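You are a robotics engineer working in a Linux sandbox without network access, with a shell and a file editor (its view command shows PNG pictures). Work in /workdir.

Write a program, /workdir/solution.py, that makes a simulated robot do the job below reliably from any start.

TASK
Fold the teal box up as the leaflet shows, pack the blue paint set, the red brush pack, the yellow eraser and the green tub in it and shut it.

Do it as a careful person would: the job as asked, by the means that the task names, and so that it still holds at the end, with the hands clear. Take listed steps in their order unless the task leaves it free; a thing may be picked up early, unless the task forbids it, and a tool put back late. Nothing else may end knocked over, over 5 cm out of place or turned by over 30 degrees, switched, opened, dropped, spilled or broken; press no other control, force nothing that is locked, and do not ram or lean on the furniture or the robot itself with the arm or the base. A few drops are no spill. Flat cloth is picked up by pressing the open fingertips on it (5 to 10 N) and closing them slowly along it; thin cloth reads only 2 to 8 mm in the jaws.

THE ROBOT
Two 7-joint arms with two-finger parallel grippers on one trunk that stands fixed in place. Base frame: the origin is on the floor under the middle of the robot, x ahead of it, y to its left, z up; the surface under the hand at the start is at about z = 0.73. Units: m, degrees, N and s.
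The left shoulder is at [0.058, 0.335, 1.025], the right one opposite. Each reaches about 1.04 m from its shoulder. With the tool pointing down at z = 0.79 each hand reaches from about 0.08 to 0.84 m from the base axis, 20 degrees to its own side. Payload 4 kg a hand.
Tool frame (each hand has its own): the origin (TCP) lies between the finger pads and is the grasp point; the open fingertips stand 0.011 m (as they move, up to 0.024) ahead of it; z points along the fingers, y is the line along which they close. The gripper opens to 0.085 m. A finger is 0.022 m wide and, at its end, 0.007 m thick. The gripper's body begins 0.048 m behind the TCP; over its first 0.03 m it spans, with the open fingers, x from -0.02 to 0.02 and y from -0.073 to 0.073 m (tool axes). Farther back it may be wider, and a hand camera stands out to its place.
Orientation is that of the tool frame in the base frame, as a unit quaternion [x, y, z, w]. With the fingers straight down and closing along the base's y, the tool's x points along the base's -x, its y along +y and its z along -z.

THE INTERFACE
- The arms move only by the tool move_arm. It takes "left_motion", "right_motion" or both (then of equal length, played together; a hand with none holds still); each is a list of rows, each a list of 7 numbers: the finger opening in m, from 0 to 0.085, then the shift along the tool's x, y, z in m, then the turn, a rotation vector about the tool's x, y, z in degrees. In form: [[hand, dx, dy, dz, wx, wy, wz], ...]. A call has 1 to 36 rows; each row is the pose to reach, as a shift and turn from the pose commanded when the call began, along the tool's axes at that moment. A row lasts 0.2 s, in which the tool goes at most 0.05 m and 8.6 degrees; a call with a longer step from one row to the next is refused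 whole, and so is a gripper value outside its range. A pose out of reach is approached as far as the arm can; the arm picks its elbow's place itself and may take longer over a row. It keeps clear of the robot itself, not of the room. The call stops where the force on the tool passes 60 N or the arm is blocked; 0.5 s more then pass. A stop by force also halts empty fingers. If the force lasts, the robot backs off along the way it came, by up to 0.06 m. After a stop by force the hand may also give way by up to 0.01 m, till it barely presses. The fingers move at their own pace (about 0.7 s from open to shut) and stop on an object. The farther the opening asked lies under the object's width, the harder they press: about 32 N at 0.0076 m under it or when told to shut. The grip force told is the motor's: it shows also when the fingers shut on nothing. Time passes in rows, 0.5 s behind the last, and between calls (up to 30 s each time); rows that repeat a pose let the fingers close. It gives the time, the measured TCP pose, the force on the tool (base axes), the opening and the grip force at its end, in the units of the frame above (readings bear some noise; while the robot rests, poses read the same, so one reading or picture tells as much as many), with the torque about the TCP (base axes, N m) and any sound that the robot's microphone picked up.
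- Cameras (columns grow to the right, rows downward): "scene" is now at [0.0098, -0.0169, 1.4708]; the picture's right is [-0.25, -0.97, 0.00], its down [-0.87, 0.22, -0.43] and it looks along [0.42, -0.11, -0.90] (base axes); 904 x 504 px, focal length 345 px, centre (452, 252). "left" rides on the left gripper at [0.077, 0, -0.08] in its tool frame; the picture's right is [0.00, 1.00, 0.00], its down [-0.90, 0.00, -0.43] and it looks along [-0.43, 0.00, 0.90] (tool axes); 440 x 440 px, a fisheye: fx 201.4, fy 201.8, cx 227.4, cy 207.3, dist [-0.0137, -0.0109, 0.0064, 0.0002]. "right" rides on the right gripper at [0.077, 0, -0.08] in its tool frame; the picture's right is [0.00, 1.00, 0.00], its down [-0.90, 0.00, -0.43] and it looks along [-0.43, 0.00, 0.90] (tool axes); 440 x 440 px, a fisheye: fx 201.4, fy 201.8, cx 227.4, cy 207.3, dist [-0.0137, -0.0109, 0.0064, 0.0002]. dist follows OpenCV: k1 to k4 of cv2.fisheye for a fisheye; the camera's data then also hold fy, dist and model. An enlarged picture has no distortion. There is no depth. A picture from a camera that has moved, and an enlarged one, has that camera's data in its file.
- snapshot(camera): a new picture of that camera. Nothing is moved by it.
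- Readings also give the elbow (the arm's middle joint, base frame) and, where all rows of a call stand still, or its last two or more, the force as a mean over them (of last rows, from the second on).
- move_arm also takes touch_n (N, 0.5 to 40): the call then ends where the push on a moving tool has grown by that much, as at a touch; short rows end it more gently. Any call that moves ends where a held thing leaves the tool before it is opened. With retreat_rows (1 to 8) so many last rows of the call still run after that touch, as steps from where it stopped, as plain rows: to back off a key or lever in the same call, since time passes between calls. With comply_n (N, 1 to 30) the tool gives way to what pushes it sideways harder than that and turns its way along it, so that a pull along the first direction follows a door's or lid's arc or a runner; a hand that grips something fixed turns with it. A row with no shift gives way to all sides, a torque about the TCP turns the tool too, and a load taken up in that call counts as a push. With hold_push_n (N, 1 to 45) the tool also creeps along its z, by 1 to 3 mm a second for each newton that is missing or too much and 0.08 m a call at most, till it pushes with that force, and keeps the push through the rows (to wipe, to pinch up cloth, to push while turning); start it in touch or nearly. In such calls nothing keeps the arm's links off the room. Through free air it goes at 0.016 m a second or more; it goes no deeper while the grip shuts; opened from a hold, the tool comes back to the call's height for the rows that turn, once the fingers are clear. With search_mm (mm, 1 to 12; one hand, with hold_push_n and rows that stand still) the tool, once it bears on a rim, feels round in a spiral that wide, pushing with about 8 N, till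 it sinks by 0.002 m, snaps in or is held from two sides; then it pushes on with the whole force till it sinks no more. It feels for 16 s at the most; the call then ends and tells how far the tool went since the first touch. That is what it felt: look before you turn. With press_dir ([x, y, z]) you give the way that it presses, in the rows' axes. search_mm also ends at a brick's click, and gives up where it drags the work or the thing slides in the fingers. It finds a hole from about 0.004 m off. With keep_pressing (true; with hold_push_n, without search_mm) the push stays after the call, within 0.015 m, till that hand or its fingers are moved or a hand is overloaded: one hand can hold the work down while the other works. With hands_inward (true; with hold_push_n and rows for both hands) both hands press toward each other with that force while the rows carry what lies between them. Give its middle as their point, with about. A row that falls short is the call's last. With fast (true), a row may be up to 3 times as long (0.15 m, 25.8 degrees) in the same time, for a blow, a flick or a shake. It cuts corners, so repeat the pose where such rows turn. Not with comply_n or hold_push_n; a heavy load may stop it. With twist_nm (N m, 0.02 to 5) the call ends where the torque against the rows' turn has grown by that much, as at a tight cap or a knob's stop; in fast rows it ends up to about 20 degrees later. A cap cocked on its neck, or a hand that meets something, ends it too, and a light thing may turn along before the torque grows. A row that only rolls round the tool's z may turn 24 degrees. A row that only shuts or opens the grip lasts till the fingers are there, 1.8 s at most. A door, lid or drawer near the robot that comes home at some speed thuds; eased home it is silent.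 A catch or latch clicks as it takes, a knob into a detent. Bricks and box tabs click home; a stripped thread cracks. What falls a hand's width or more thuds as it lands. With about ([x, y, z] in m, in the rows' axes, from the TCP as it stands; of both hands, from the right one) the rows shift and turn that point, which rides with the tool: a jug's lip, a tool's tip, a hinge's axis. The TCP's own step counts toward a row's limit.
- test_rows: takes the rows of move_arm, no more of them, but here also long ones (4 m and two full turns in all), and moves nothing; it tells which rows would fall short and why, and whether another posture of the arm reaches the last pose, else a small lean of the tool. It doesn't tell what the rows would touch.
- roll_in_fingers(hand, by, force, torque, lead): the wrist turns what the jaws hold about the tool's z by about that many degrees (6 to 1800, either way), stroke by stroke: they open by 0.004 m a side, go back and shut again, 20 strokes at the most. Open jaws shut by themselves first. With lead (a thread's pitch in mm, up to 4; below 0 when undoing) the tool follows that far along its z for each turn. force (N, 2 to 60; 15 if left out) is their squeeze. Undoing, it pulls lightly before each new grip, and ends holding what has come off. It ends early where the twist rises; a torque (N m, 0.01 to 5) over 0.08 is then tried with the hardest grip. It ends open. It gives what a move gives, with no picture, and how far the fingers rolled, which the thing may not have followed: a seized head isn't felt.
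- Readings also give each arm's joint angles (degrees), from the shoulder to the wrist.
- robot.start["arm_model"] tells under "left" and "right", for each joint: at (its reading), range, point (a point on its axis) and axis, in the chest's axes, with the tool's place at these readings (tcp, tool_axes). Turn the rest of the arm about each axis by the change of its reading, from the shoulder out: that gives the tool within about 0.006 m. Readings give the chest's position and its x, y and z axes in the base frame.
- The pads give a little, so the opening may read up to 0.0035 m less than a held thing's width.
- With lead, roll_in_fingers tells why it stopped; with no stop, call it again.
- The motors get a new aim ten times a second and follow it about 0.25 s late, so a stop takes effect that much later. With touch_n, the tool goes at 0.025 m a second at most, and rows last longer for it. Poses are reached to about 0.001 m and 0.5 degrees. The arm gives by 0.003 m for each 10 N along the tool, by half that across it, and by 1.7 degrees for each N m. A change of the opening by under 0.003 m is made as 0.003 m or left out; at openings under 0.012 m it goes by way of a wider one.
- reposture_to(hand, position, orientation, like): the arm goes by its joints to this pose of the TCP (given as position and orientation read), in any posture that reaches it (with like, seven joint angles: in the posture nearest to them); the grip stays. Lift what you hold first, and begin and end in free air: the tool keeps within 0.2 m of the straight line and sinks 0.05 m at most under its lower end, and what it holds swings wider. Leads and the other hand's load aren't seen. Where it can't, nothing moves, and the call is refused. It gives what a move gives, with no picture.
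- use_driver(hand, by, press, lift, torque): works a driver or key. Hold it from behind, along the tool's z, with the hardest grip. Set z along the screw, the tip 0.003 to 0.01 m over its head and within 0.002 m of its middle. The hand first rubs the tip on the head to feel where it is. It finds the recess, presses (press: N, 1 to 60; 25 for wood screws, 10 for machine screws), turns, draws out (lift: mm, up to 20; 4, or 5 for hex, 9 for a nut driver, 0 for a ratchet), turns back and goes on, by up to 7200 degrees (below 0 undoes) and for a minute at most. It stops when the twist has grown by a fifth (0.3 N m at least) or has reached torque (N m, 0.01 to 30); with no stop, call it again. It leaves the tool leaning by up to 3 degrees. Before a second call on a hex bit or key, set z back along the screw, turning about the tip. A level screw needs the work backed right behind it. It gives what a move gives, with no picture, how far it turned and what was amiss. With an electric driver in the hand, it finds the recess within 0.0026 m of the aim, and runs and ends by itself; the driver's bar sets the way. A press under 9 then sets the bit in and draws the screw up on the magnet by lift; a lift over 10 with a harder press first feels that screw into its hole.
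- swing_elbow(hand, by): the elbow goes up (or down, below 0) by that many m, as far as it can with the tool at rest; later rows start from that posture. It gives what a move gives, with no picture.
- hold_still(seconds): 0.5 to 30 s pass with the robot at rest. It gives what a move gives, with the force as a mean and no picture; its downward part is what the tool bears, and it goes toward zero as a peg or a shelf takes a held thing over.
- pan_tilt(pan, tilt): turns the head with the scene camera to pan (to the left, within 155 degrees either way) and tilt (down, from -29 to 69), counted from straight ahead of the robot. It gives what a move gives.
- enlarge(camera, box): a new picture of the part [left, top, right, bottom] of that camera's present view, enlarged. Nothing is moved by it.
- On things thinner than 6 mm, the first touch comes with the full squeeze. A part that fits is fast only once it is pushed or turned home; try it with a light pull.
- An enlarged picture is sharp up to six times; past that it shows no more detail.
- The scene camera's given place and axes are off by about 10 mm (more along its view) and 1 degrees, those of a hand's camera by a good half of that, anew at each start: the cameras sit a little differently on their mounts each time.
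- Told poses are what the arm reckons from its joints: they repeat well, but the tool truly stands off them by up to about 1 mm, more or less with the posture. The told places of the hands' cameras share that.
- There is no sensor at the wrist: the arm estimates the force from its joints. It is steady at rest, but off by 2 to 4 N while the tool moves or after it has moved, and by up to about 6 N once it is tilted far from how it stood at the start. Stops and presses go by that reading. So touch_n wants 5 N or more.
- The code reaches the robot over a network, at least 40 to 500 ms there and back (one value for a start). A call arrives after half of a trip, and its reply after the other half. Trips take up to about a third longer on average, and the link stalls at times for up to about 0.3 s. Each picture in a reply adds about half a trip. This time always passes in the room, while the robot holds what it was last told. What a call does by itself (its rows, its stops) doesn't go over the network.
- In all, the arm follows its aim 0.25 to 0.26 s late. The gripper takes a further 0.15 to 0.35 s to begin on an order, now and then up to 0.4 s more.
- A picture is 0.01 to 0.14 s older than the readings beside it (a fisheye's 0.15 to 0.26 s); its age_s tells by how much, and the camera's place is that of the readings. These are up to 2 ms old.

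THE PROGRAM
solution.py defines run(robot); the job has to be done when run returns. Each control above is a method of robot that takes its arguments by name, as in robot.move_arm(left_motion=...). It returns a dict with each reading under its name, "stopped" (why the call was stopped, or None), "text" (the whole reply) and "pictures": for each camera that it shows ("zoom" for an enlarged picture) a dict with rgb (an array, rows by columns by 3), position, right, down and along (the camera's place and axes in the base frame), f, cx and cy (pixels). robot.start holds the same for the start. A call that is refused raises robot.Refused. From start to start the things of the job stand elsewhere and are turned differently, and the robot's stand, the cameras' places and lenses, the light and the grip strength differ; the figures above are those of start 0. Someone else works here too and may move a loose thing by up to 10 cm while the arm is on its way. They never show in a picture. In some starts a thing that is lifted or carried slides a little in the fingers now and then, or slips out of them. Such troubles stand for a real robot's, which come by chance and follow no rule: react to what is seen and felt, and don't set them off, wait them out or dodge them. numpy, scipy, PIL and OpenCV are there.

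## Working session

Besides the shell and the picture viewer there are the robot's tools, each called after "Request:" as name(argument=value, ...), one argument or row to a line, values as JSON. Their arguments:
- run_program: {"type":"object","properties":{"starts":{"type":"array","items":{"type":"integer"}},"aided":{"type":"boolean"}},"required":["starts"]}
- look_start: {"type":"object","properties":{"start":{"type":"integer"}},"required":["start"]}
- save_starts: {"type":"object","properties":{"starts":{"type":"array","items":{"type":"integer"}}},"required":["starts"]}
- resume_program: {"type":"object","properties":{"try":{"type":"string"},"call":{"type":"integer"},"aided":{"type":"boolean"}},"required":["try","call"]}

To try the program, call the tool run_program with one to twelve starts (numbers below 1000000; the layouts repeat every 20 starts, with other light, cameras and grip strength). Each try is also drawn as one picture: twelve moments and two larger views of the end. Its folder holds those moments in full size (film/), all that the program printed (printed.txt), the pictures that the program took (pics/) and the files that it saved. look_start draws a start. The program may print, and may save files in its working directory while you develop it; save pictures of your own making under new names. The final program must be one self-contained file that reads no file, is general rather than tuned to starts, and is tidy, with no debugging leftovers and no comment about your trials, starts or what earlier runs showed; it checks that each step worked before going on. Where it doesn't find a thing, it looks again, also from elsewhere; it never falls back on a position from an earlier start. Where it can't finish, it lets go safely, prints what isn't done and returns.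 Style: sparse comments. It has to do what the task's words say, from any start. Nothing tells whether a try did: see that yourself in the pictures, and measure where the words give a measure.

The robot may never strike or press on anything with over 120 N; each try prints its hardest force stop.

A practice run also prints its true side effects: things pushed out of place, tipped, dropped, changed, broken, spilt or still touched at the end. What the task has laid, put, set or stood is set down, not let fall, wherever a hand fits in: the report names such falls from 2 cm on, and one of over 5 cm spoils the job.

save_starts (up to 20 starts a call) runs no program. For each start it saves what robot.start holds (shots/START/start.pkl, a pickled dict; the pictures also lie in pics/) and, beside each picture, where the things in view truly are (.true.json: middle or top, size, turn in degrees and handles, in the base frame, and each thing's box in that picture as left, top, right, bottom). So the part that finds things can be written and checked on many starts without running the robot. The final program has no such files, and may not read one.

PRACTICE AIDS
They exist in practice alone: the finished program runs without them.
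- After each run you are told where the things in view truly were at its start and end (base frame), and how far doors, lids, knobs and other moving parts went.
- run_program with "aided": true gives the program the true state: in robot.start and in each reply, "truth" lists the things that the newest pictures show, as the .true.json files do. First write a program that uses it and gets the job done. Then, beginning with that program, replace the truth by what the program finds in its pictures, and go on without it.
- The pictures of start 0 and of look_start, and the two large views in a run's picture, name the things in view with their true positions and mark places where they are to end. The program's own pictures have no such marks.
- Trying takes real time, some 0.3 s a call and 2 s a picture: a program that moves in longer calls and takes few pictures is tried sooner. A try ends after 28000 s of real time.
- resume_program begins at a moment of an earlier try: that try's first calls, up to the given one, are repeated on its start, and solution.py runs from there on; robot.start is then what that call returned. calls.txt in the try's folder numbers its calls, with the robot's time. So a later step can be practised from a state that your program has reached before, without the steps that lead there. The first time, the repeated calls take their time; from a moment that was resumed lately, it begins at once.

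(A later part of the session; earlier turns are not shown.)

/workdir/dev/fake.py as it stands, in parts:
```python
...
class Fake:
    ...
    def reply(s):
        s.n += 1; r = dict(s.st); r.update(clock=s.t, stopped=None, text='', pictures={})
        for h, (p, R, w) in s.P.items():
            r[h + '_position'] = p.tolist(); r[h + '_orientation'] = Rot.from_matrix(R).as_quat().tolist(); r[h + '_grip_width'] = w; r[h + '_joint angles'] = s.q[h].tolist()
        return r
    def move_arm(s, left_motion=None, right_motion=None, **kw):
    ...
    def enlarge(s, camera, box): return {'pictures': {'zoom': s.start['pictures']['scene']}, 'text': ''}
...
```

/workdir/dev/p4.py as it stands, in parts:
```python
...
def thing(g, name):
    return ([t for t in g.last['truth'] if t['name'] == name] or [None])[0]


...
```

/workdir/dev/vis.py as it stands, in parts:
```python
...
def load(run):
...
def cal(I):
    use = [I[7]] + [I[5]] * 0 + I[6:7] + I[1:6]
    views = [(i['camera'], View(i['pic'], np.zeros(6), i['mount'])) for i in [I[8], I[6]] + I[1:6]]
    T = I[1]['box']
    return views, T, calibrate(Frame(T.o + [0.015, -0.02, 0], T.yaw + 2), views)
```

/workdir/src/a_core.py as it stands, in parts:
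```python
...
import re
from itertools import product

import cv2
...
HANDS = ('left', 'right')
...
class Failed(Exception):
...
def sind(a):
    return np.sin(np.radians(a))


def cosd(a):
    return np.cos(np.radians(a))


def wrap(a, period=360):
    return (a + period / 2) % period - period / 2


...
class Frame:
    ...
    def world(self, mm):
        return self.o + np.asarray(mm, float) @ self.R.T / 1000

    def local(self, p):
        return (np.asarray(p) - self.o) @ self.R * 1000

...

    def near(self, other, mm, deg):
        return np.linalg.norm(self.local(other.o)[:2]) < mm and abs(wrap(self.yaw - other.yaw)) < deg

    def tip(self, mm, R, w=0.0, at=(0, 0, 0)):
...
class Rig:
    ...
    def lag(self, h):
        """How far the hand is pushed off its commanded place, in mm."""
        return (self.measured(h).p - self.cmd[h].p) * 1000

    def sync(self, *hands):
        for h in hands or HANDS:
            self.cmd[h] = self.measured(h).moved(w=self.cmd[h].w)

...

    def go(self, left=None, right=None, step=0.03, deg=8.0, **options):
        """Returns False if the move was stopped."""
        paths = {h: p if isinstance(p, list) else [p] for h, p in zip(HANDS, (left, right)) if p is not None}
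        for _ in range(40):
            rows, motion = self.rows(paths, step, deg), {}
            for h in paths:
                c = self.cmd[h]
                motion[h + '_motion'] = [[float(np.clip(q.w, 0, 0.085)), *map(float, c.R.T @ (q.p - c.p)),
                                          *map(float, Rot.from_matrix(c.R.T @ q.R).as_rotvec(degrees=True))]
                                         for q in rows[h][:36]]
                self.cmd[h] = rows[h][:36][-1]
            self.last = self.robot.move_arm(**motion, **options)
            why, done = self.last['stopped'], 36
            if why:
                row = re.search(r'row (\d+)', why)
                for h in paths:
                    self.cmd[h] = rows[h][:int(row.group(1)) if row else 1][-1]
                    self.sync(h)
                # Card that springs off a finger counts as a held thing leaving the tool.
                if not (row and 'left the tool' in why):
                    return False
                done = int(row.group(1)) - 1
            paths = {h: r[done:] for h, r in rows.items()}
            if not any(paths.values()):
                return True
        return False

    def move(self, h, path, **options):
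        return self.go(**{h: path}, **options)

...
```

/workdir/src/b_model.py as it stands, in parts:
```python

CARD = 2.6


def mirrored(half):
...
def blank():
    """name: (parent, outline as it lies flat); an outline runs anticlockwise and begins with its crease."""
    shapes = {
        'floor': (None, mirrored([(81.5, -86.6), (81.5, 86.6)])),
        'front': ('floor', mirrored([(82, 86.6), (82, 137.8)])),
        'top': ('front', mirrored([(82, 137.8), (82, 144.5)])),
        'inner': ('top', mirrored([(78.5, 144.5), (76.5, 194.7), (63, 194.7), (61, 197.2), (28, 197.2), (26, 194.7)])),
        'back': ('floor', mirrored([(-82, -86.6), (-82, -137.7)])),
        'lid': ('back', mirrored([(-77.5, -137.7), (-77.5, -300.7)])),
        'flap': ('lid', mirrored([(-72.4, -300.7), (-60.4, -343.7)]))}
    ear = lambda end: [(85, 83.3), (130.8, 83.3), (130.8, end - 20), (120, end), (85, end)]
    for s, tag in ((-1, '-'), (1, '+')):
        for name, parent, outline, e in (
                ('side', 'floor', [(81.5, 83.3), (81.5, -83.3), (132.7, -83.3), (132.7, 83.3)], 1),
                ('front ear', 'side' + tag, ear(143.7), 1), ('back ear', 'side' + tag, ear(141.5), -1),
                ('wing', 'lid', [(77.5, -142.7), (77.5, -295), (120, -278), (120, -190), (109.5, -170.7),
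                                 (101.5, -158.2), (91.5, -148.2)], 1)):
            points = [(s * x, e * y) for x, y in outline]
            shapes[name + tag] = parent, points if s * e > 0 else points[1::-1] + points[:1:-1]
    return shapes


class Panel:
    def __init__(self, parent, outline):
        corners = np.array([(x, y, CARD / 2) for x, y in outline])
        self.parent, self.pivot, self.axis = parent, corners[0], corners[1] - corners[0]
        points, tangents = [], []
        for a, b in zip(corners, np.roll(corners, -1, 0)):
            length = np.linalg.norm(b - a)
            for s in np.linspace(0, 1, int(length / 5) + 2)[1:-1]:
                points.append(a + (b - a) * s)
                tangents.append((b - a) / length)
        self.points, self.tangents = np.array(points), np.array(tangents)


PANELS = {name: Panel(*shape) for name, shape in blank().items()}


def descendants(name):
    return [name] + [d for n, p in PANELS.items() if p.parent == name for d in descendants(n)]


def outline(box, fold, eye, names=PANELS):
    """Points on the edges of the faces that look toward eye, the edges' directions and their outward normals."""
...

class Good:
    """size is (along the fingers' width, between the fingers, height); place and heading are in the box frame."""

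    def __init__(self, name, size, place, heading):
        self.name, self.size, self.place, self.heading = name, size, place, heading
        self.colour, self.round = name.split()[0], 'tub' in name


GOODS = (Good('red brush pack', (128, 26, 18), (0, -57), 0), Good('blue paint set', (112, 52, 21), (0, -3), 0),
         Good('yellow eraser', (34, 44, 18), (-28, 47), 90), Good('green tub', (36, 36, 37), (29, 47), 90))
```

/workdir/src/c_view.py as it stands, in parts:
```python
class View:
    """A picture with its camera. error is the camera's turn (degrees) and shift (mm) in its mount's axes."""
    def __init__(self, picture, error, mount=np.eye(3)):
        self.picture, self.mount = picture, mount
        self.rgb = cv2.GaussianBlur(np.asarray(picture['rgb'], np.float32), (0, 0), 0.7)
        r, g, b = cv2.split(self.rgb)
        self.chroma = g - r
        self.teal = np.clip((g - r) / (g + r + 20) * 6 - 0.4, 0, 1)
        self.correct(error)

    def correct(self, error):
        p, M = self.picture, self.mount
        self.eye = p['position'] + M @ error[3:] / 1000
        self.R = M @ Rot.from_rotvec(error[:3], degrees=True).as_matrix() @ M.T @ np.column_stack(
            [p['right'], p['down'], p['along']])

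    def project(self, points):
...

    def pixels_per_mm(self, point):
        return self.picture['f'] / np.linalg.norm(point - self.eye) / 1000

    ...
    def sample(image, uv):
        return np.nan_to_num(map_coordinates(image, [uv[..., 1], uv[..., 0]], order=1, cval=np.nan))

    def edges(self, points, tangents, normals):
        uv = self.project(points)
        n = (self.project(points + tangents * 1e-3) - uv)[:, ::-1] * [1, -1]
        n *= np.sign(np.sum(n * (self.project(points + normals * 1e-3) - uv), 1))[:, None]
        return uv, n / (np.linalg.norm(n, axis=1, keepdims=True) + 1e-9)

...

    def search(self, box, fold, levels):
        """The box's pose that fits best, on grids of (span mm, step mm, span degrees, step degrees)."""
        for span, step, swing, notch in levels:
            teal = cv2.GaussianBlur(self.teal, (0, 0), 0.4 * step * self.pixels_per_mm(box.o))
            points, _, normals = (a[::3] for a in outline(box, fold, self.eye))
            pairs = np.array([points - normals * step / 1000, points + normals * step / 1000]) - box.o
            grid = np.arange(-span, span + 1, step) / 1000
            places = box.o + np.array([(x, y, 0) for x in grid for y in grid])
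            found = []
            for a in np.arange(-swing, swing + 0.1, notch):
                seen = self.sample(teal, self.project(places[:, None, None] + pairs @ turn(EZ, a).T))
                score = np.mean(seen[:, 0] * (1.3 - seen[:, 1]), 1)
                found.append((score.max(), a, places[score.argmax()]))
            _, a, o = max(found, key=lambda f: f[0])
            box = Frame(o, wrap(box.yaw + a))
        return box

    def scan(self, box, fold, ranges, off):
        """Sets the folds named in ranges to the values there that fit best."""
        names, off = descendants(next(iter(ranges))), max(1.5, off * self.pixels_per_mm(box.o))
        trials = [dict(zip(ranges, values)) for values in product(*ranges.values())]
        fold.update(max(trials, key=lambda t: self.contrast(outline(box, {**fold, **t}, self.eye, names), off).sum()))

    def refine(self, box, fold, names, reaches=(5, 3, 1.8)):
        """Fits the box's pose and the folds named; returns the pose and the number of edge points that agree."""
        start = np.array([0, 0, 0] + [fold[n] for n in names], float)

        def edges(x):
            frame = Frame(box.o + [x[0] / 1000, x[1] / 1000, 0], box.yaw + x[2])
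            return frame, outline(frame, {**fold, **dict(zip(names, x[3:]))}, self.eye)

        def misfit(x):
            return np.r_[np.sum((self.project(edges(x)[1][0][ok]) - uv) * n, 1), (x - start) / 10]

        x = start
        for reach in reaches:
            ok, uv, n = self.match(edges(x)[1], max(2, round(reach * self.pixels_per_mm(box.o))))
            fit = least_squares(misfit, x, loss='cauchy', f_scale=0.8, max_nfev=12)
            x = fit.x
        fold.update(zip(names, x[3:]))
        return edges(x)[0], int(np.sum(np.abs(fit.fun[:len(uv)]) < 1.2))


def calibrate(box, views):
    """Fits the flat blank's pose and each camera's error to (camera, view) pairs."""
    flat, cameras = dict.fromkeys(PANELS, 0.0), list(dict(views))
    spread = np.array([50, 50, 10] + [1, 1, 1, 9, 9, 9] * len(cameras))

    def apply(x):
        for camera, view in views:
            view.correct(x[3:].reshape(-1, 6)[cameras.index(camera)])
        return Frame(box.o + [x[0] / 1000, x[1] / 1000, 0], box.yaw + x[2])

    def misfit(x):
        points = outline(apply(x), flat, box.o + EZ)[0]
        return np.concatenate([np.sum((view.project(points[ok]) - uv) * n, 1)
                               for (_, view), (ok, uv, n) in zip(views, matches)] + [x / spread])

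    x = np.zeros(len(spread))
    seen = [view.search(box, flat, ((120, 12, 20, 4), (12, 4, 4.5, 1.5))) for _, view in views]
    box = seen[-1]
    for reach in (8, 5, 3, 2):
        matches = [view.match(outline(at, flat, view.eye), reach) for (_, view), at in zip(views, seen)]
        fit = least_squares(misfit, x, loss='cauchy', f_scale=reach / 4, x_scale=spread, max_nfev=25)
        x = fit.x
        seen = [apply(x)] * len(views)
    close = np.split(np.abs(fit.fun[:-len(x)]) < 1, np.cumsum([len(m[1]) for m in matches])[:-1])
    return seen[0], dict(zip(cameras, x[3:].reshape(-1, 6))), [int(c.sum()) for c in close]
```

View /workdir/tmp/a.png

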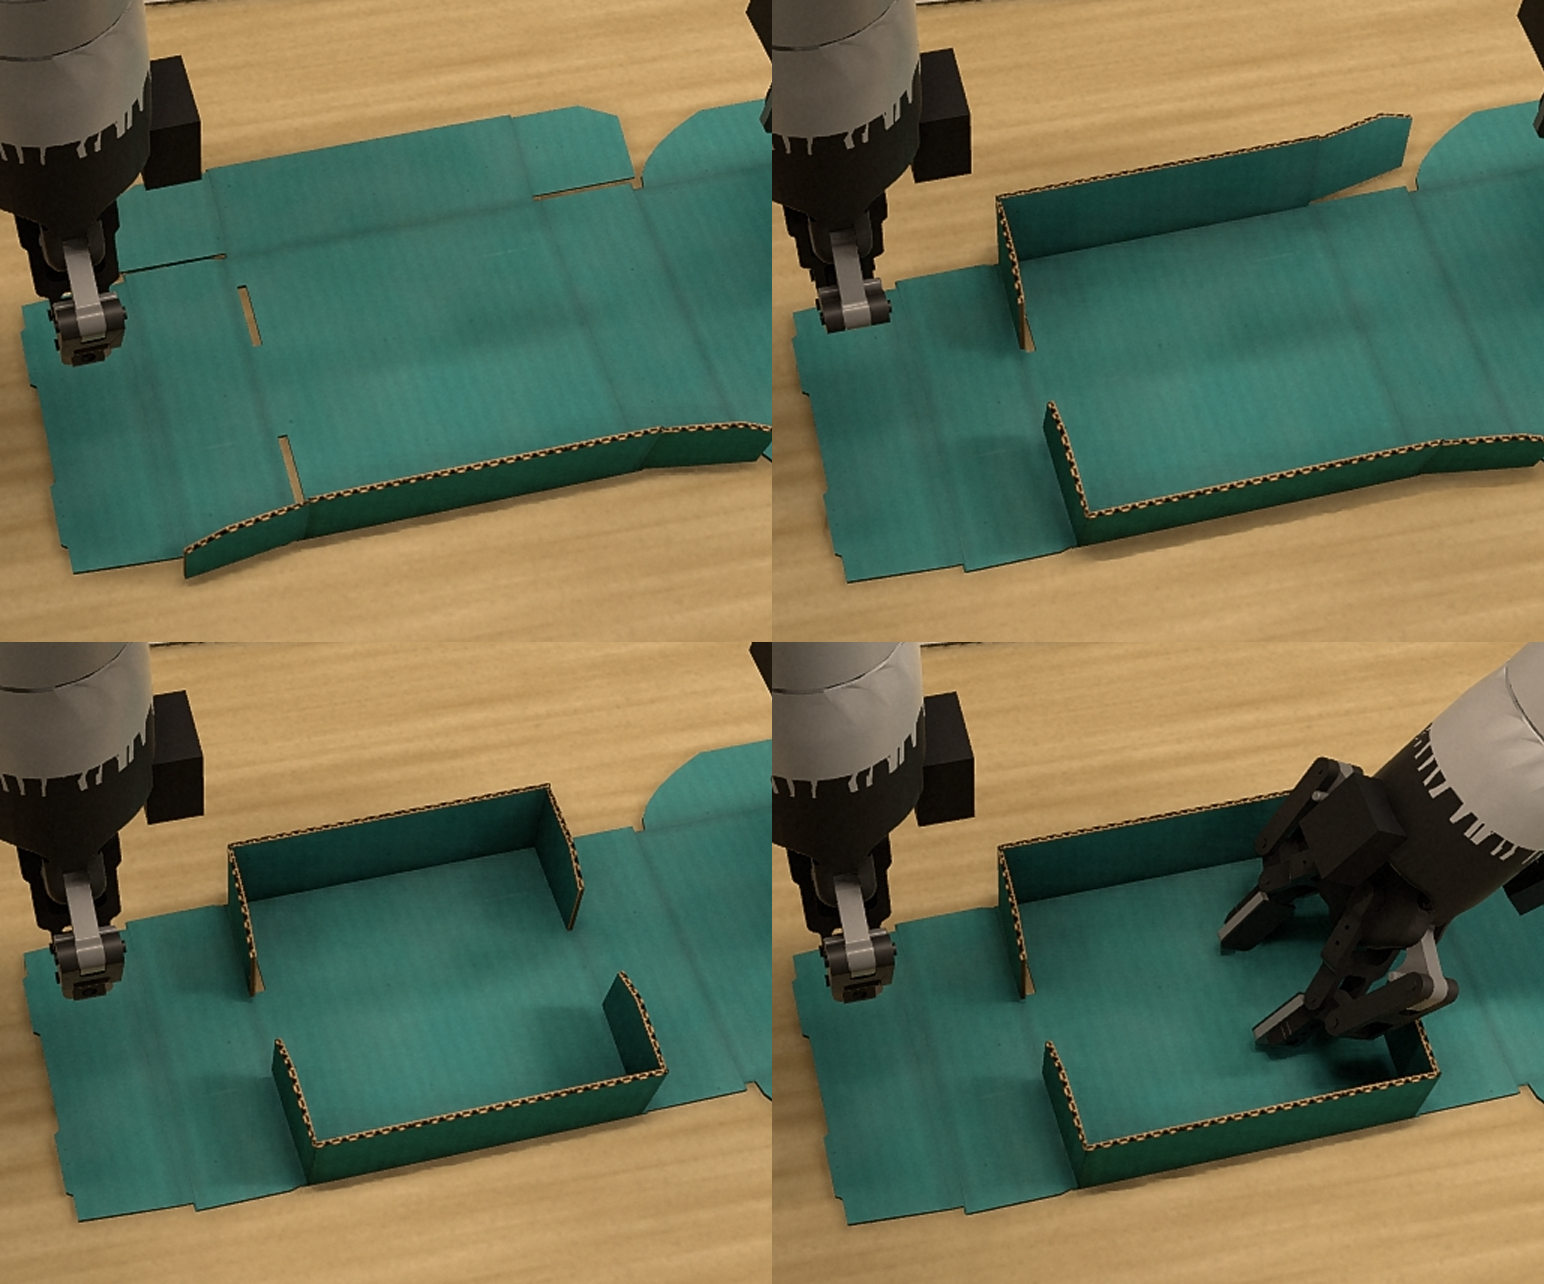

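```bash
cd /workdir && cp -r src tmp/src_045 && python3 - <<'E'
import re
p='src/a_core.py'; s=open(p).read()
a=s.index("    def go(self"); b=s.index("    def move(self")
s=s[:a]+'''    def play(self, rows, options):
        motion = {}
        for h, poses in rows.items():
            c, self.cmd[h] = self.cmd[h], poses[-1]
            motion[h + '_motion'] = [[float(np.clip(q.w, 0, 0.085)), *map(float, c.R.T @ (q.p - c.p)),
                                      *map(float, Rot.from_matrix(c.R.T @ q.R).as_rotvec(degrees=True))] for q in poses]
        self.last = self.robot.move_arm(**motion, **options)
        return self.last['stopped']

    def go(self, left=None, right=None, step=0.03, deg=8.0, carrying=False, **options):
        """Returns False if the move was stopped."""
        paths = {h: p if isinstance(p, list) else [p] for h, p in zip(HANDS, (left, right)) if p is not None}
        for _ in range(40):
            rows, done = self.rows(paths, step, deg), 36
            why = self.play({h: r[:done] for h, r in rows.items()}, options)
            if why:
                row = re.search(r'row (\\d+)', why)
                done = int(row.group(1)) - 1 if row else 0
                for h in paths:
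                    self.cmd[h] = rows[h][min(done, len(rows[h]) - 1)]
                # A stop also takes the push off the hand that holds the box down.
                pressing = {h: [self.cmd[h]] for h in HANDS if h not in paths and self.lag(h)[2] > 3}
                self.sync()
                if pressing and self.play(self.rows(pressing, 0.006, deg), {}):
                    self.sync()
                # Card that springs off a finger is told as a held thing leaving the tool.
                if carrying or 'left the tool' not in why:
                    return False
            paths = {h: r[done:] for h, r in rows.items()}
            if not any(paths.values()):
                return True
        return False

'''+s[b:]
s=s.replace("from itertools import product\n","from itertools import permutations, product\n")
s=s.replace('''    def near(self, other, mm, deg):
        return np.linalg.norm(self.local(other.o)[:2]) < mm and abs(wrap(self.yaw - other.yaw)) < deg
''','''    def near(self, other, mm, deg=180, period=360):
        return np.linalg.norm(self.local(other.o)[:2]) < mm and abs(wrap(self.yaw - other.yaw, period)) <= deg
''')
open(p,'w').write(s)

p='src/b_model.py'; s=open(p).read()
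s=s.replace('''CARD = 2.6
''','''CARD = 2.6
EAR_FOOT = 85
''')
s=s.replace("ear = lambda end: [(85, 83.3), (130.8, 83.3), (130.8, end - 20), (120, end), (85, end)]","ear = lambda end: [(EAR_FOOT, 83.3), (130.8, 83.3), (130.8, end - 20), (120, end), (EAR_FOOT, end)]")
s=s.replace('''            length = np.linalg.norm(b - a)
''','''            if abs(a[0]) == abs(b[0]) == EAR_FOOT:
                continue
            length = np.linalg.norm(b - a)
''')
s=s.replace('''PANELS = {name: Panel(*shape) for name, shape in blank().items()}
''','''PANELS = {name: Panel(*shape) for name, shape in blank().items()}
FLAT = dict.fromkeys(PANELS, 0.0)
''')
a=s.index("class Good:")
s=s[:a]+'''class Good:
    """size is (along the fingers' width, between the fingers, height); place and heading are in the box frame."""

    def __init__(self, name, size, place, heading, hues, saturation):
        self.name, self.size, self.place, self.heading = name, size, place, heading
        self.hues, self.saturation, self.round = hues, saturation, size[0] == size[1]

    def postures(self):
        """Its size upright, then as it may lie after a fall."""
        if self.round:
            return [self.size, self.size[::-1]]
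        return [self.size] + [s for s in permutations(self.size) if s[0] > s[1] and s[2] != self.size[2] and s[2] < 40]

    def corners(self, size):
        x, y, z = np.array(size) / 2
        ring = [(cosd(a), sind(a)) for a in range(0, 360, 15)]
        if not self.round:
            return np.array(list(product((-x, x), (-y, y), (0, 2 * z))))
        if size == self.size:
            return np.array([(x * c, y * s, h) for c, s in ring for h in (0, 2 * z)])
        return np.array([(end, y * c, z + z * s) for c, s in ring for end in (-x, x)])


GOODS = (Good('red brush pack', (128, 26, 18), (0, -57), 0, (-12, 18), 0.5),
         Good('blue paint set', (112, 52, 21), (0, -3), 0, (205, 250), 0.4),
         Good('yellow eraser', (34, 44, 18), (-28, 47), 90, (41, 62), 0.62),
         Good('green tub', (36, 36, 37), (29, 47), 90, (90, 146), 0.27))
'''
open(p,'w').write(s)

p='src/c_view.py'; s=open(p).read()
s=s.replace('''        r, g, b = cv2.split(self.rgb)
''','''        self.hsv = cv2.cvtColor(self.rgb, cv2.COLOR_RGB2HSV)
        r, g, b = cv2.split(self.rgb)
''')
s=s.replace('''    def pixels_per_mm(''','''    def ground(self, uv, z, guess):
        """The point at height z that is seen at uv."""
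        return np.r_[least_squares(lambda p: self.project(np.r_[p, z]) - uv, guess[:2]).x, z]

    def pixels_per_mm(''')
s=s.replace("def search(self, box, fold, levels):","def search(self, box, fold, panels=PANELS):")
s=s.replace('''        for span, step, swing, notch in levels:''','''        for span, step, swing, notch in ((120, 12, 24, 4), (12, 4, 4.5, 1.5)):''')
s=s.replace("(a[::3] for a in outline(box, fold, self.eye))","(a[::3] for a in outline(box, fold, self.eye, panels))")
s=s.replace("def refine(self, box, fold, names, reaches=(5, 3, 1.8)):","def refine(self, box, fold, names=(), panels=PANELS):")
s=s.replace("dict(zip(names, x[3:]))}, self.eye)","dict(zip(names, x[3:]))}, self.eye, panels)")
s=s.replace("for reach in reaches:\n            ok, uv","for reach in (5, 3, 1.8):\n            ok, uv")
s=s.replace('''        return edges(x)[0], int(np.sum(np.abs(fit.fun[:len(uv)]) < 1.2))
''','''        return edges(x)[0], int(np.sum(np.abs(fit.fun[:len(uv)]) < 1.2))

    def patches(self, good):
        """The outlines of the largest patches in the good's colour."""
        (low, high), (h, s, v) = good.hues, cv2.split(self.hsv)
        mask = ((h - low) % 360 < high - low) & (s > good.saturation) & (v > 25)
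        mask = cv2.morphologyEx(mask.astype(np.uint8), cv2.MORPH_OPEN, np.ones((2, 2)), anchor=(0, 0))
        _, labels, stats, _ = cv2.connectedComponentsWithStats(cv2.dilate(mask, np.ones((7, 7))))
        for i in 1 + np.argsort(-stats[1:, 4])[:3]:
            if stats[i, 4] > 150:
                yield cv2.convexHull(np.argwhere((labels == i) & (mask > 0))[:, ::-1].astype(np.int32))[:, 0] - 1.0

    def surround(self, hull):
        """The colour (hue, saturation, value) around a patch."""
        patch = cv2.fillConvexPoly(np.zeros(self.teal.shape, np.uint8), hull.astype(np.int32), 1)
        return np.median(self.hsv[cv2.dilate(patch, np.ones((21, 21))) > cv2.dilate(patch, np.ones((7, 7)))], 0)

    def fit(self, hull, corners, start):
        """The pose on start's level in which corners fill the hull, and the misfit in mm."""
        ways = np.array([(cosd(a), sind(a)) for a in range(0, 360, 10)]).T
        extent, scale = np.max(hull @ ways, 0) + 0.5, self.pixels_per_mm(start.o)
        frame = lambda x: Frame(start.o + [x[0] / 1000, x[1] / 1000, 0], start.yaw + x[2])
        misfit = lambda x: np.r_[(np.max(self.project(frame(x).world(corners)) @ ways, 0) - extent) / scale, x[2] / 200]
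        best = least_squares(misfit, np.zeros(3), loss='soft_l1', f_scale=0.7, max_nfev=25)
        return frame(best.x), np.mean(np.abs(best.fun))
''')
s=s.replace("    flat, cameras = dict.fromkeys(PANELS, 0.0), list(dict(views))\n","    cameras = list(dict(views))\n").replace("outline(apply(x), flat,","outline(apply(x), FLAT,").replace("outline(at, flat,","outline(at, FLAT,")
s=s.replace("view.search(box, flat, ((120, 12, 20, 4), (12, 4, 4.5, 1.5)))","view.search(box, FLAT)")
open(p,'w').write(s)
E
cat > src/c_eyes.py <<'E'


class Table:
    """The table seen from above: the blank's patch, the front edge, and the room between the other things."""
    CELL, CORNER = 0.005, np.array([0.1, -0.9])

    def __init__(self, view, z):
        cells = np.moveaxis(np.indices((180, 320)), 0, -1) * self.CELL + self.CORNER
        uv = view.project(np.dstack([cells, np.full(cells.shape[:2], z)]))
        _, labels, stats, _ = cv2.connectedComponentsWithStats((view.sample(view.teal, uv) > 0.6).astype(np.uint8))
        patch = (labels == 1 + np.argmax(np.r_[stats[1:, 4], 0])).astype(np.uint8)
        self.blank, self.z = cells[patch > 0], z
        if len(self.blank) * self.CELL ** 2 < 0.05:
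            raise Failed('finding the blank')
        grown = lambda n: cv2.dilate(patch, np.ones((n, n))) > 0
        h, s, v = (view.sample(channel, uv) for channel in cv2.split(view.hsv))
        wood = [np.median(c[grown(15) & ~grown(5)]) for c in (h, s, v)]
        free = grown(5) | (abs(h - wood[0]) < 7) & (abs(s - wood[1]) < 0.14) & (v > 0.6 * wood[2])
        x, ahead = cells[:, 0, 0], abs(cells[0, :, 1]) < 0.35
        self.edge = max(x[(free[:, ahead].mean(1) < 0.5) & (x < self.blank[:, 0].mean() - 0.08)], default=x[0])
        free = cv2.morphologyEx((free | (x < self.edge + 0.02)[:, None]).astype(np.uint8), cv2.MORPH_CLOSE, np.ones((3, 3)))
        distance = lambda m: cv2.distanceTransform(m, cv2.DIST_L2, 5) * self.CELL * 1000
        self.distance = distance(free) - distance(1 - free)

    def room(self, points):
        """The distance in mm from each point to the nearest thing."""
        return map_coordinates(self.distance, ((points[:, :2] - self.CORNER) / self.CELL).T, order=1, mode='nearest')

    def guesses(self):
        centre = self.blank.mean(0)
        along = np.linalg.svd(self.blank - centre, full_matrices=False)[2][0]
        return [Frame([*(centre + 0.066 * d), self.z], np.degrees(np.arctan2(-d[0], d[1]))) for d in (along, -along)]


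class Seen:
    """A good as it lies: the middle of its foot, and its size that way up."""

    def __init__(self, at, size, misfit):
        self.at, self.size, self.misfit = at, size, misfit


class Eyes:
    BOARD = 0.012
    SCANS = {'side': (1.3, np.arange(-4, 125, 1.5)), 'front ear': (1.3, np.arange(-40, 130, 1.5)),
             'back ear': (1.3, np.arange(-40, 130, 1.5)), 'wing': (1.3, np.arange(-8, 125, 1.5)),
             'flap': (2, np.arange(-40, 115, 2)), 'back': (3, np.arange(-2, 100, 4)), 'lid': (3, np.arange(-4, 100, 2)),
             'front': (1.8, np.arange(0, 100, 3)), 'inner': (1.8, np.arange(0, 115, 4))}

    def __init__(self, robot):
        self.robot, self.scene = robot, None
        self.error = {camera: np.zeros(6) for camera in ('scene', *HANDS)}

    def view(self, camera, mount=np.eye(3)):
        return View(self.robot.snapshot(camera=camera)['pictures'][camera], self.error[camera], mount)

    def zoom(self, centre, half):
        """The scene camera's view of half mm to either side of centre."""
        size = np.array(self.scene.teal.shape[::-1])
        half = np.minimum(half * self.scene.pixels_per_mm(centre) * size / size[0], size / 2)
        middle = np.clip(self.scene.project(centre), half, size - half)
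        box = [int(v) for v in (*(middle - half), *(middle + half))]
        return View(self.robot.enlarge(camera='scene', box=box)['pictures']['zoom'], self.error['scene'])

    def find_blank(self, z):
        self.scene = self.view('scene')
        guesses = Table(self.scene, z).guesses()
        return max((self.scene.refine(self.scene.search(b, FLAT), FLAT) for b in guesses), key=lambda f: f[1])[0]

    def calibrate(self, box, views):
        """Returns the blank's pose, or None if the views don't agree on it."""
        box, errors, support = calibrate(box, views)
        if min(support) < 70:
            return None
        self.error = errors
        self.scene.correct(errors['scene'])
        return box

    def find_box(self, box, fold, names):
        """Returns the box's pose and sets the folds named."""
        known = [n for n in PANELS if not any(n in descendants(m) for m in names)]
        for _ in range(3):
            view = self.zoom(box.world([0, -70, 20]), 400)
            near, support = view.refine(box, fold, (), known)
            far, more = view.refine(view.search(box, fold, known), fold, (), known)
            if more > 1.4 * support + 15 and not far.near(box, 6, 3):
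                box = far
                continue
            joint = [pair for pair in (('front', 'inner'), ('back', 'lid')) if set(pair) <= set(names)]
            for group in joint + [(n,) for n in names if n != 'top' and n not in sum(joint, ())]:
                scans = {n: self.SCANS[n.rstrip('+-')] for n in group}
                view.scan(near, fold, {n: scan[1] for n, scan in scans.items()}, scans[group[0]][0])
            box, support = view.refine(near, fold, names)
            if support > 40:
                return box
        raise Failed('finding the box')

    def find_good(self, good, view, table):
        """Looks for the good on the board, the table or the box's floor."""
        found = []
        for hull in view.patches(good):
            hue, saturation, _ = view.surround(hull)
            z = table + (self.BOARD if saturation < 0.27 else CARD / 1000 if 120 < hue < 200 else 0)
            o = view.ground((hull.min(0) + hull.max(0)) / 2, z + good.size[2] / 2000, view.eye + view.R[:, 2] * 0.3)
            for size in good.postures():
                for yaw in (0,) if good.round and size == good.size else (0, 45, 90, 135):
                    at, misfit = view.fit(hull, good.corners(size), Frame([*o[:2], z], yaw))
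                    found.append(Seen(at, size, misfit + (size != good.size)))
        best = min(found, key=lambda seen: seen.misfit, default=None)
        return best if best and best.misfit < 4 else None

    def find_held(self, good, view, held):
        """Where the good is in the fingers, near where it should be."""
        fits = [view.fit(hull, good.corners(held.size), held.at) for hull in view.patches(good)]
        at, misfit = min(fits, key=lambda f: f[1], default=(None, np.inf))
        return at if misfit < 4 else held.at
E
cat > tmp/t4.py <<'E'
exec(open('/workdir/dev/vis.py').read())
EDGE = [0.34, 0.225, 0.31, 0.305, 0.195, 0.225, 0.265, 0.275, 0.23, 0.315, 0.385, 0.375, 0.27, 0.245, 0.36, 0.275, 0.18, 0.3, 0.34, 0.31]
tiles=[]
class R:
    def snapshot(s,camera): return {'pictures':{camera:st['pictures'][camera]}}
for n in range(20):
    st=pickle.load(open(f'/workdir/shots/{n}/start.pkl','rb')); T={t['name']:t for t in json.load(open(glob.glob(f'/workdir/shots/{n}/pics/*scene*.true.json')[0]))['things']}
    e=Eyes(R()); t=time.time(); b=e.find_blank(0.73); tb=Table(e.scene,0.73); tt=T['teal box']; TB=Frame([*tt['centre'][:2],0.73],wrap(tt['yaw']+180))
    out='%2d %.1fs blank %s %.0f edge %.3f/%.3f'%(n,time.time()-t,TB.local(b.o)[:2].round(),b.yaw-TB.yaw,tb.edge,EDGE[n])
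    v=View(st['pictures']['left'],np.zeros(6))
    for g in GOODS:
        for vv in (v,):
            s=e.find_good(g,vv,0.73); tg=T.get(g.name)
            out+=' | -' if not s or not tg else ' | %s z%.0f y%.0f m%.1f%s'%(((s.at.o[:2]-tg['centre'][:2])*1000).round().astype(int),s.at.o[2]*1000-730,wrap(s.at.yaw-tg['yaw']+90*('eraser' in g.name),180),s.misfit,'' if s.size==g.size else ' FELL')
    print(out)
    im=np.clip(tb.distance*4+60,0,255).astype(np.uint8); im=cv2.cvtColor(im,cv2.COLOR_GRAY2BGR); im[tb.distance<0]=(0,0,160)
    for p in tb.blank: im[int(round((p[0]-.1)/.005)),int(round((p[1]+.9)/.005))]=(150,150,0)
    im[int((tb.edge-.1)/.005)]=(0,255,0); tiles.append(im[::-1,::-1])
cv2.imwrite('/workdir/tmp/a.png',np.vstack([np.hstack(tiles[i:i+4]) for i in range(0,20,4)]))
E
python3 tmp/t4.py
```

```text
 0 0.6s blank [ 20. -10.] 0 edge 0.335/0.340 | [-8 -6] z12 y-0 m3.6 | - | [-7  2] z12 y-10 m3.7 | [-11   3] z12 y16 m3.1
 1 0.6s blank [-9. -2.] 0 edge 0.215/0.225 | [-20   0] z12 y-0 m0.6 | - | [-21  -7] z12 y3 m3.9 | [-18  -2] z12 y-35 m1.4
 2 0.6s blank [19. -4.] 1 edge 0.290/0.310 | [-7 -7] z12 y-0 m2.6 | - | [-8 -3] z12 y-80 m3.4 FELL | [-7  1] z12 y-72 m3.9
 3 0.6s blank [-8. 10.] 1 edge 0.270/0.305 | [-5 -7] z12 y-0 m3.8 | - | [-9 -5] z12 y-81 m3.0 FELL | -
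 4 0.6s blank [13. -6.] -0 edge 0.190/0.195 | [ 5 -2] z12 y0 m2.4 | - | - | -
 5 0.6s blank [  8. -22.] 0 edge 0.225/0.225 | [ -8 -21] z0 y1 m1.2 | - | [-13  -5] z12 y89 m2.3 FELL | -
 6 0.6s blank [-6. -3.] -1 edge 0.230/0.265 | [-10 -10] z12 y2 m2.3 | - | [-6 -7] z12 y-1 m2.2 | [-6 -6] z12 y-32 m1.9
 7 0.6s blank [-4. -2.] 0 edge 0.270/0.275 | [-9  0] z12 y-1 m1.6 | [-9  1] z12 y0 m2.4 | [-8  5] z12 y-0 m1.4 | [-10   4] z12 y-19 m1.1
 8 0.6s blank [-16.   7.] -0 edge 0.215/0.230 | [ 2 -7] z12 y-3 m2.6 | - | - | -
 9 0.6s blank [ 15. -15.] 0 edge 0.275/0.315 | [-2  4] z12 y-1 m3.4 | - | - | [-10   1] z12 y-72 m2.4
10 0.6s blank [0. 7.] 1 edge 0.375/0.385 | [ 0 -9] z12 y-0 m2.9 | - | - | [ -6 -13] z12 y38 m1.7
11 0.6s blank [-1.  9.] -0 edge 0.380/0.375 | [ 6 -7] z12 y1 m1.9 | [10 -9] z12 y-0 m2.9 | - | [ 6 -9] z12 y-84 m1.3
12 0.6s blank [-8. 12.] 0 edge 0.265/0.270 | [-9 -7] z12 y-0 m0.6 | - | - | [-9 -9] z12 y-2 m2.0
13 0.6s blank [-19.  -4.] -1 edge 0.210/0.245 | [-3 -8] z12 y-1 m1.9 | - | [-5 -4] z12 y0 m3.3 | [-6 -5] z12 y2 m1.2
14 0.6s blank [13.  5.] -1 edge 0.340/0.360 | [16 -5] z0 y0 m1.1 | [ 7 -5] z12 y1 m2.9 | [ 5 -4] z12 y0 m2.5 | [ 6 -6] z12 y78 m2.7
15 0.6s blank [-7.  5.] 0 edge 0.270/0.275 | [-1  2] z12 y-1 m3.3 | - | [-3  1] z12 y-7 m3.5 | [-1  1] z12 y38 m1.8
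16 0.6s blank [6. 5.] -0 edge 0.180/0.180 | [  0 -18] z12 y-0 m1.5 | - | - | [ -3 -18] z12 y-68 m3.5
17 0.6s blank [-11.  31.] 1 edge 0.300/0.300 | [-1 -4] z12 y-1 m2.7 | - | - | [-4 -4] z12 y18 m3.4
18 0.6s blank [-10.   4.] -1 edge 0.325/0.340 | [-4 -1] z12 y-1 m1.8 | [-1 -2] z12 y-3 m3.2 | - | [-3 -4] z12 y-60 m1.7
19 0.6s blank [12.  4.] 1 edge 0.335/0.310 | [-5 -3] z12 y0 m2.2 | - | - | [-4  5] z12 y55 m2.9
```

View /workdir/tmp/a.png

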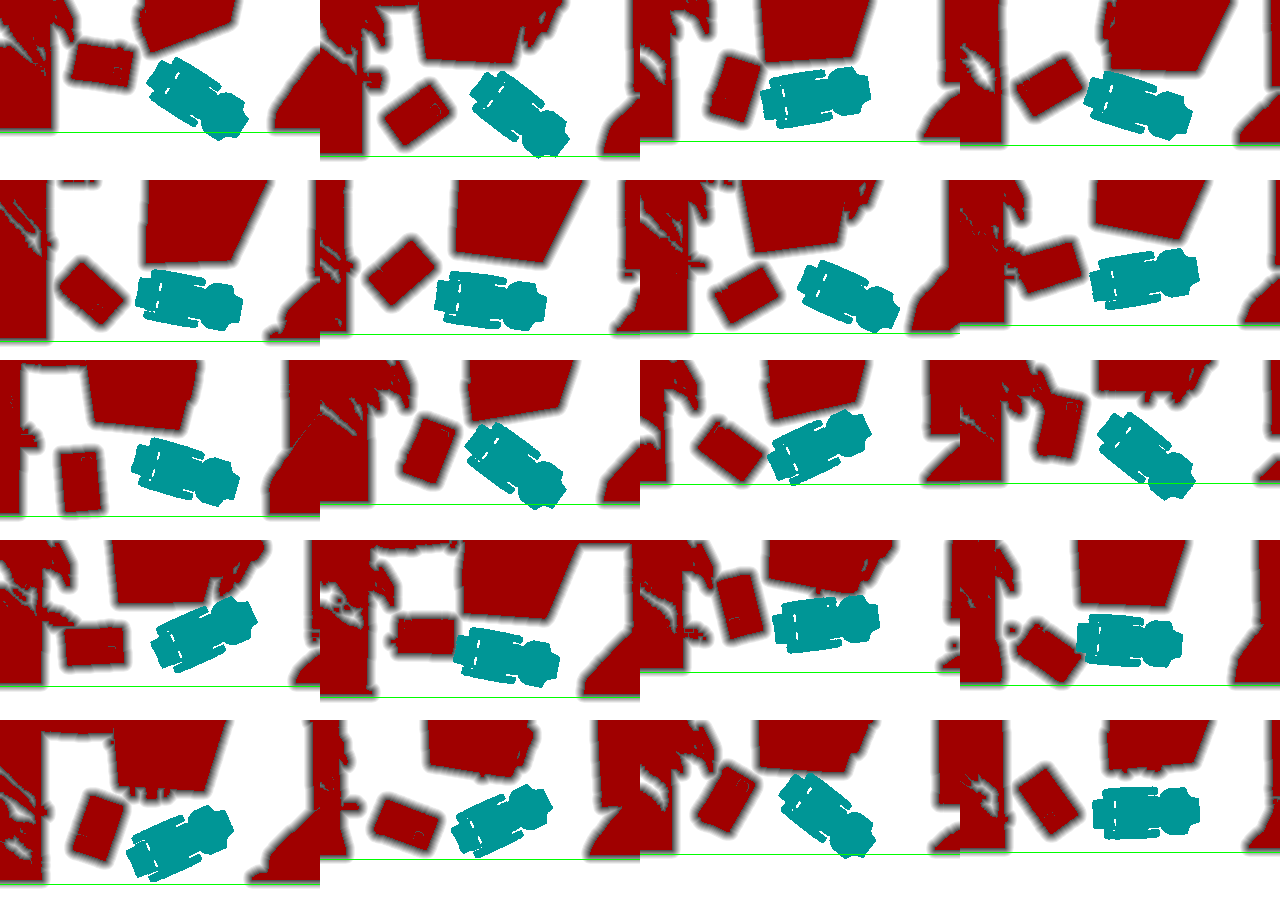

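```bash
cd /workdir && cat > tmp/t5.py <<'E'
exec(open('/workdir/dev/vis.py').read())
tiles=[]
for run in sys.argv[1:]:
    I=load(run); views,T,(B,err,n)=cal(I); e=Eyes(None); k=0
    for a,i in zip(I,I[1:]):
        if i['camera']=='left' and 'pack' in i['where']:
            g=GOODS[k]; k+=1; tg=a['things'][g.name]
            for j in (a,i):
                v=View(j['pic'],err[j['camera']],j['mount']); t=time.time(); s=e.find_good(g,v,0.73)
                print(g.name,j['camera'],'%.1fs'%(time.time()-t),s and '%s z%.0f y%.0f m%.1f%s'%(((s.at.o[:2]-tg['centre'][:2])*1000).round(1),s.at.o[2]*1000-730,wrap(s.at.yaw-tg['yaw']+90*('eraser' in g.name),180),s.misfit,'' if s.size==g.size else ' FELL'))
                F=Frame([*tg['centre'][:2],0.742],tg['yaw']+90*('eraser' in g.name)); uv=v.project(F.world(g.corners(g.size))); c=uv.mean(0); h=max(np.ptp(uv,axis=0))*0.6+6; K=190/h
                M=np.array([[K,0,190-K*c[0]],[0,K,190-K*c[1]]]); im=cv2.warpAffine(j['pic']['rgb'][...,::-1],M,(380,380),flags=cv2.INTER_CUBIC)
                for hull in v.patches(g): cv2.polylines(im,[((hull-c)*K+190).astype(np.int32)],True,(255,255,255),1)
                for p in uv: cv2.circle(im,tuple(((p-c)*K+190).astype(int).tolist()),2,(255,0,255),-1)
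                tiles.append(im)
cv2.imwrite('/workdir/tmp/a.png',np.vstack([np.hstack(tiles[i:i+4]) for i in range(0,len(tiles),4)]))
E
python3 tmp/t5.py 045_start1
```

```text
red brush pack scene 0.0s None
red brush pack left 0.0s [2.5 2.2] z12 y-1 m0.7
blue paint set scene 0.0s [6.  1.5] z12 y-1 m2.6
blue paint set left 0.0s [ 0.6 -1.1] z12 y-0 m2.7
yellow eraser scene 0.0s [4.5 0.8] z12 y1 m1.6
yellow eraser left 0.0s [ 1.5 -1.4] z12 y-1 m1.0
green tub scene 0.1s [4. 1.] z12 y-36 m0.8
green tub left 0.1s [2.3 2.6] z12 y-30 m1.2
```

View /workdir/tmp/a.png

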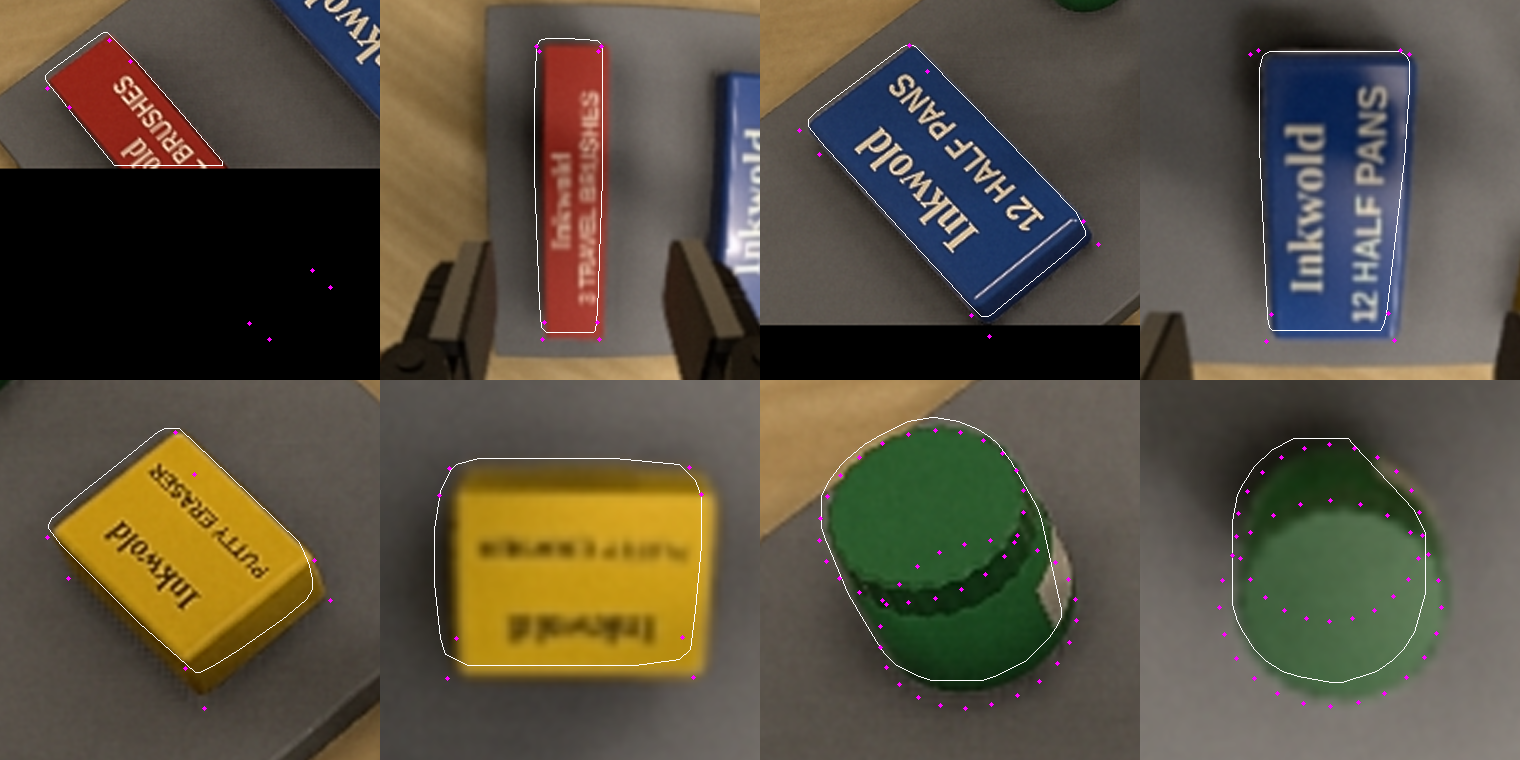

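```bash
cd /workdir && python3 - <<'E'
p='src/c_view.py'; s=open(p).read()
s=s.replace("cv2.MORPH_OPEN, np.ones((2, 2)), anchor=(0, 0))","cv2.MORPH_OPEN, np.ones((3, 3)))").replace(".astype(np.int32))[:, 0] - 1.0",".astype(np.int32))[:, 0]")
s=s.replace("hull.astype(np.int32), 1)","hull, 1)")
a=s.index("        misfit = lambda x: np.r_[(np.max"); b=s.index("\n\ndef calibrate")
s=s[:a]+'''
        def misfit(x):
            over = (np.max(self.project(frame(x).world(corners)) @ ways, 0) - extent) / scale
            return np.r_[over - np.clip(np.median(over), -1.5, 2.5), x[2] / 200]

        best = least_squares(misfit, np.zeros(3), loss='soft_l1', f_scale=0.7, max_nfev=25)
        return frame(best.x), np.mean(np.abs(best.fun))
'''+s[b:]
open(p,'w').write(s)
p='src/b_model.py'; s=open(p).read()
s=s.replace("(-12, 18), 0.5)","(-12, 18), 0.42)").replace("(205, 250), 0.4)","(205, 250), 0.33)").replace("(90, 146), 0.27)","(85, 146), 0.2)")
open(p,'w').write(s)
E
python3 tmp/t5.py 045_start1; python3 tmp/t4.py | cut -c44-
```

```text
red brush pack scene 0.1s None
red brush pack left 0.1s [ 2.  -0.8] z12 y-0 m0.4
blue paint set scene 0.0s [ 2.8 -0.4] z12 y-1 m0.7
blue paint set left 0.0s [ 1.4 -1.8] z12 y-1 m0.5
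yellow eraser scene 0.0s [ 3.2 -0.3] z12 y1 m0.7
yellow eraser left 0.1s [-1.2 -1. ] z12 y0 m0.6
green tub scene 0.1s [ 2.1 -0.4] z12 y-39 m0.4
green tub left 0.1s [ 1.6 -0.6] z12 y-37 m0.5
0 | [-7 -1] z12 y-1 m1.0 | [-3  1] z12 y-0 m2.9 | [-5  6] z12 y-1 m1.4 | [-11   7] z12 y9 m1.0
| [-16   3] z12 y-0 m0.7 | - | [-17   0] z12 y1 m2.2 | [-15   1] z12 y-34 m0.3
| [-3 -2] z12 y-0 m0.7 | [-2 -1] z12 y0 m1.6 | [-3  1] z12 y2 m1.7 | [-2  0] z12 y-71 m0.6
| [-2 -1] z12 y-0 m1.5 | [ 0 -3] z12 y-0 m2.7 | [-1 -3] z12 y-0 m1.0 | [ 0 -2] z12 y-25 m1.1
 | [9 2] z12 y0 m0.8 | - | [14  7] z12 y-5 m3.4 | [13  9] z12 y45 m0.7
5 | [ -3 -17] z0 y1 m1.0 | [-7 -6] z12 y0 m2.0 | [-7 -4] z12 y0 m1.1 | [-7 -6] z12 y-37 m1.4
 | [-6 -5] z12 y-1 m1.0 | - | [-2 -4] z12 y-1 m0.9 | [-2 -3] z12 y-29 m0.6
| [-5  4] z12 y-0 m0.7 | [-5  5] z12 y0 m0.9 | [-4  9] z12 y-2 m0.7 | [-7  7] z12 y-23 m0.4
30 | [ 8 -2] z12 y-0 m0.8 | - | - | [ 6 -1] z12 y84 m0.6
5 | [1 7] z12 y-1 m0.9 | [-1  7] z12 y-1 m2.7 | - | [-7  5] z12 y-60 m0.4
[ 3 -4] z12 y1 m1.1 | [ 4 -6] z12 y-0 m3.6 | [  0 -10] z12 y-1 m3.2 | [-1 -9] z12 y38 m0.3
 | [10 -3] z12 y0 m0.6 | [12 -5] z12 y0 m1.1 | [12 -4] z12 y5 m2.4 | [12 -4] z12 y-83 m0.5
| [-6 -4] z12 y0 m0.3 | - | [-5  1] z12 y-88 m3.2 FELL | [-5 -5] z12 y-2 m0.4
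45 | [ 1 -4] z12 y1 m0.6 | [ 0 -3] z12 y-0 m1.7 | [-3 -1] z12 y2 m1.2 | [-2 -2] z12 y7 m0.7
 | [24  0] z0 y0 m1.0 | [10  0] z12 y-0 m0.8 | [7 0] z12 y-0 m0.9 | [11 -2] z12 y77 m1.3
| [3 8] z12 y0 m1.1 | - | [-1  4] z12 y-1 m1.6 | [2 3] z12 y37 m0.3
 [  9 -21] z0 y0 m1.0 | [  2 -14] z12 y-0 m1.8 | [  1 -11] z12 y-1 m2.1 | [  2 -13] z12 y-69 m1.2
0 | [2 0] z12 y-0 m0.7 | - | - | [1 3] z12 y23 m0.4
40 | [0 3] z12 y0 m0.8 | [2 2] z12 y-0 m1.0 | - | [2 0] z12 y-62 m0.4
| [ 7 -1] z0 y0 m0.7 | [1 3] z12 y0 m3.1 | - | [-1 11] z12 y52 m1.0
```

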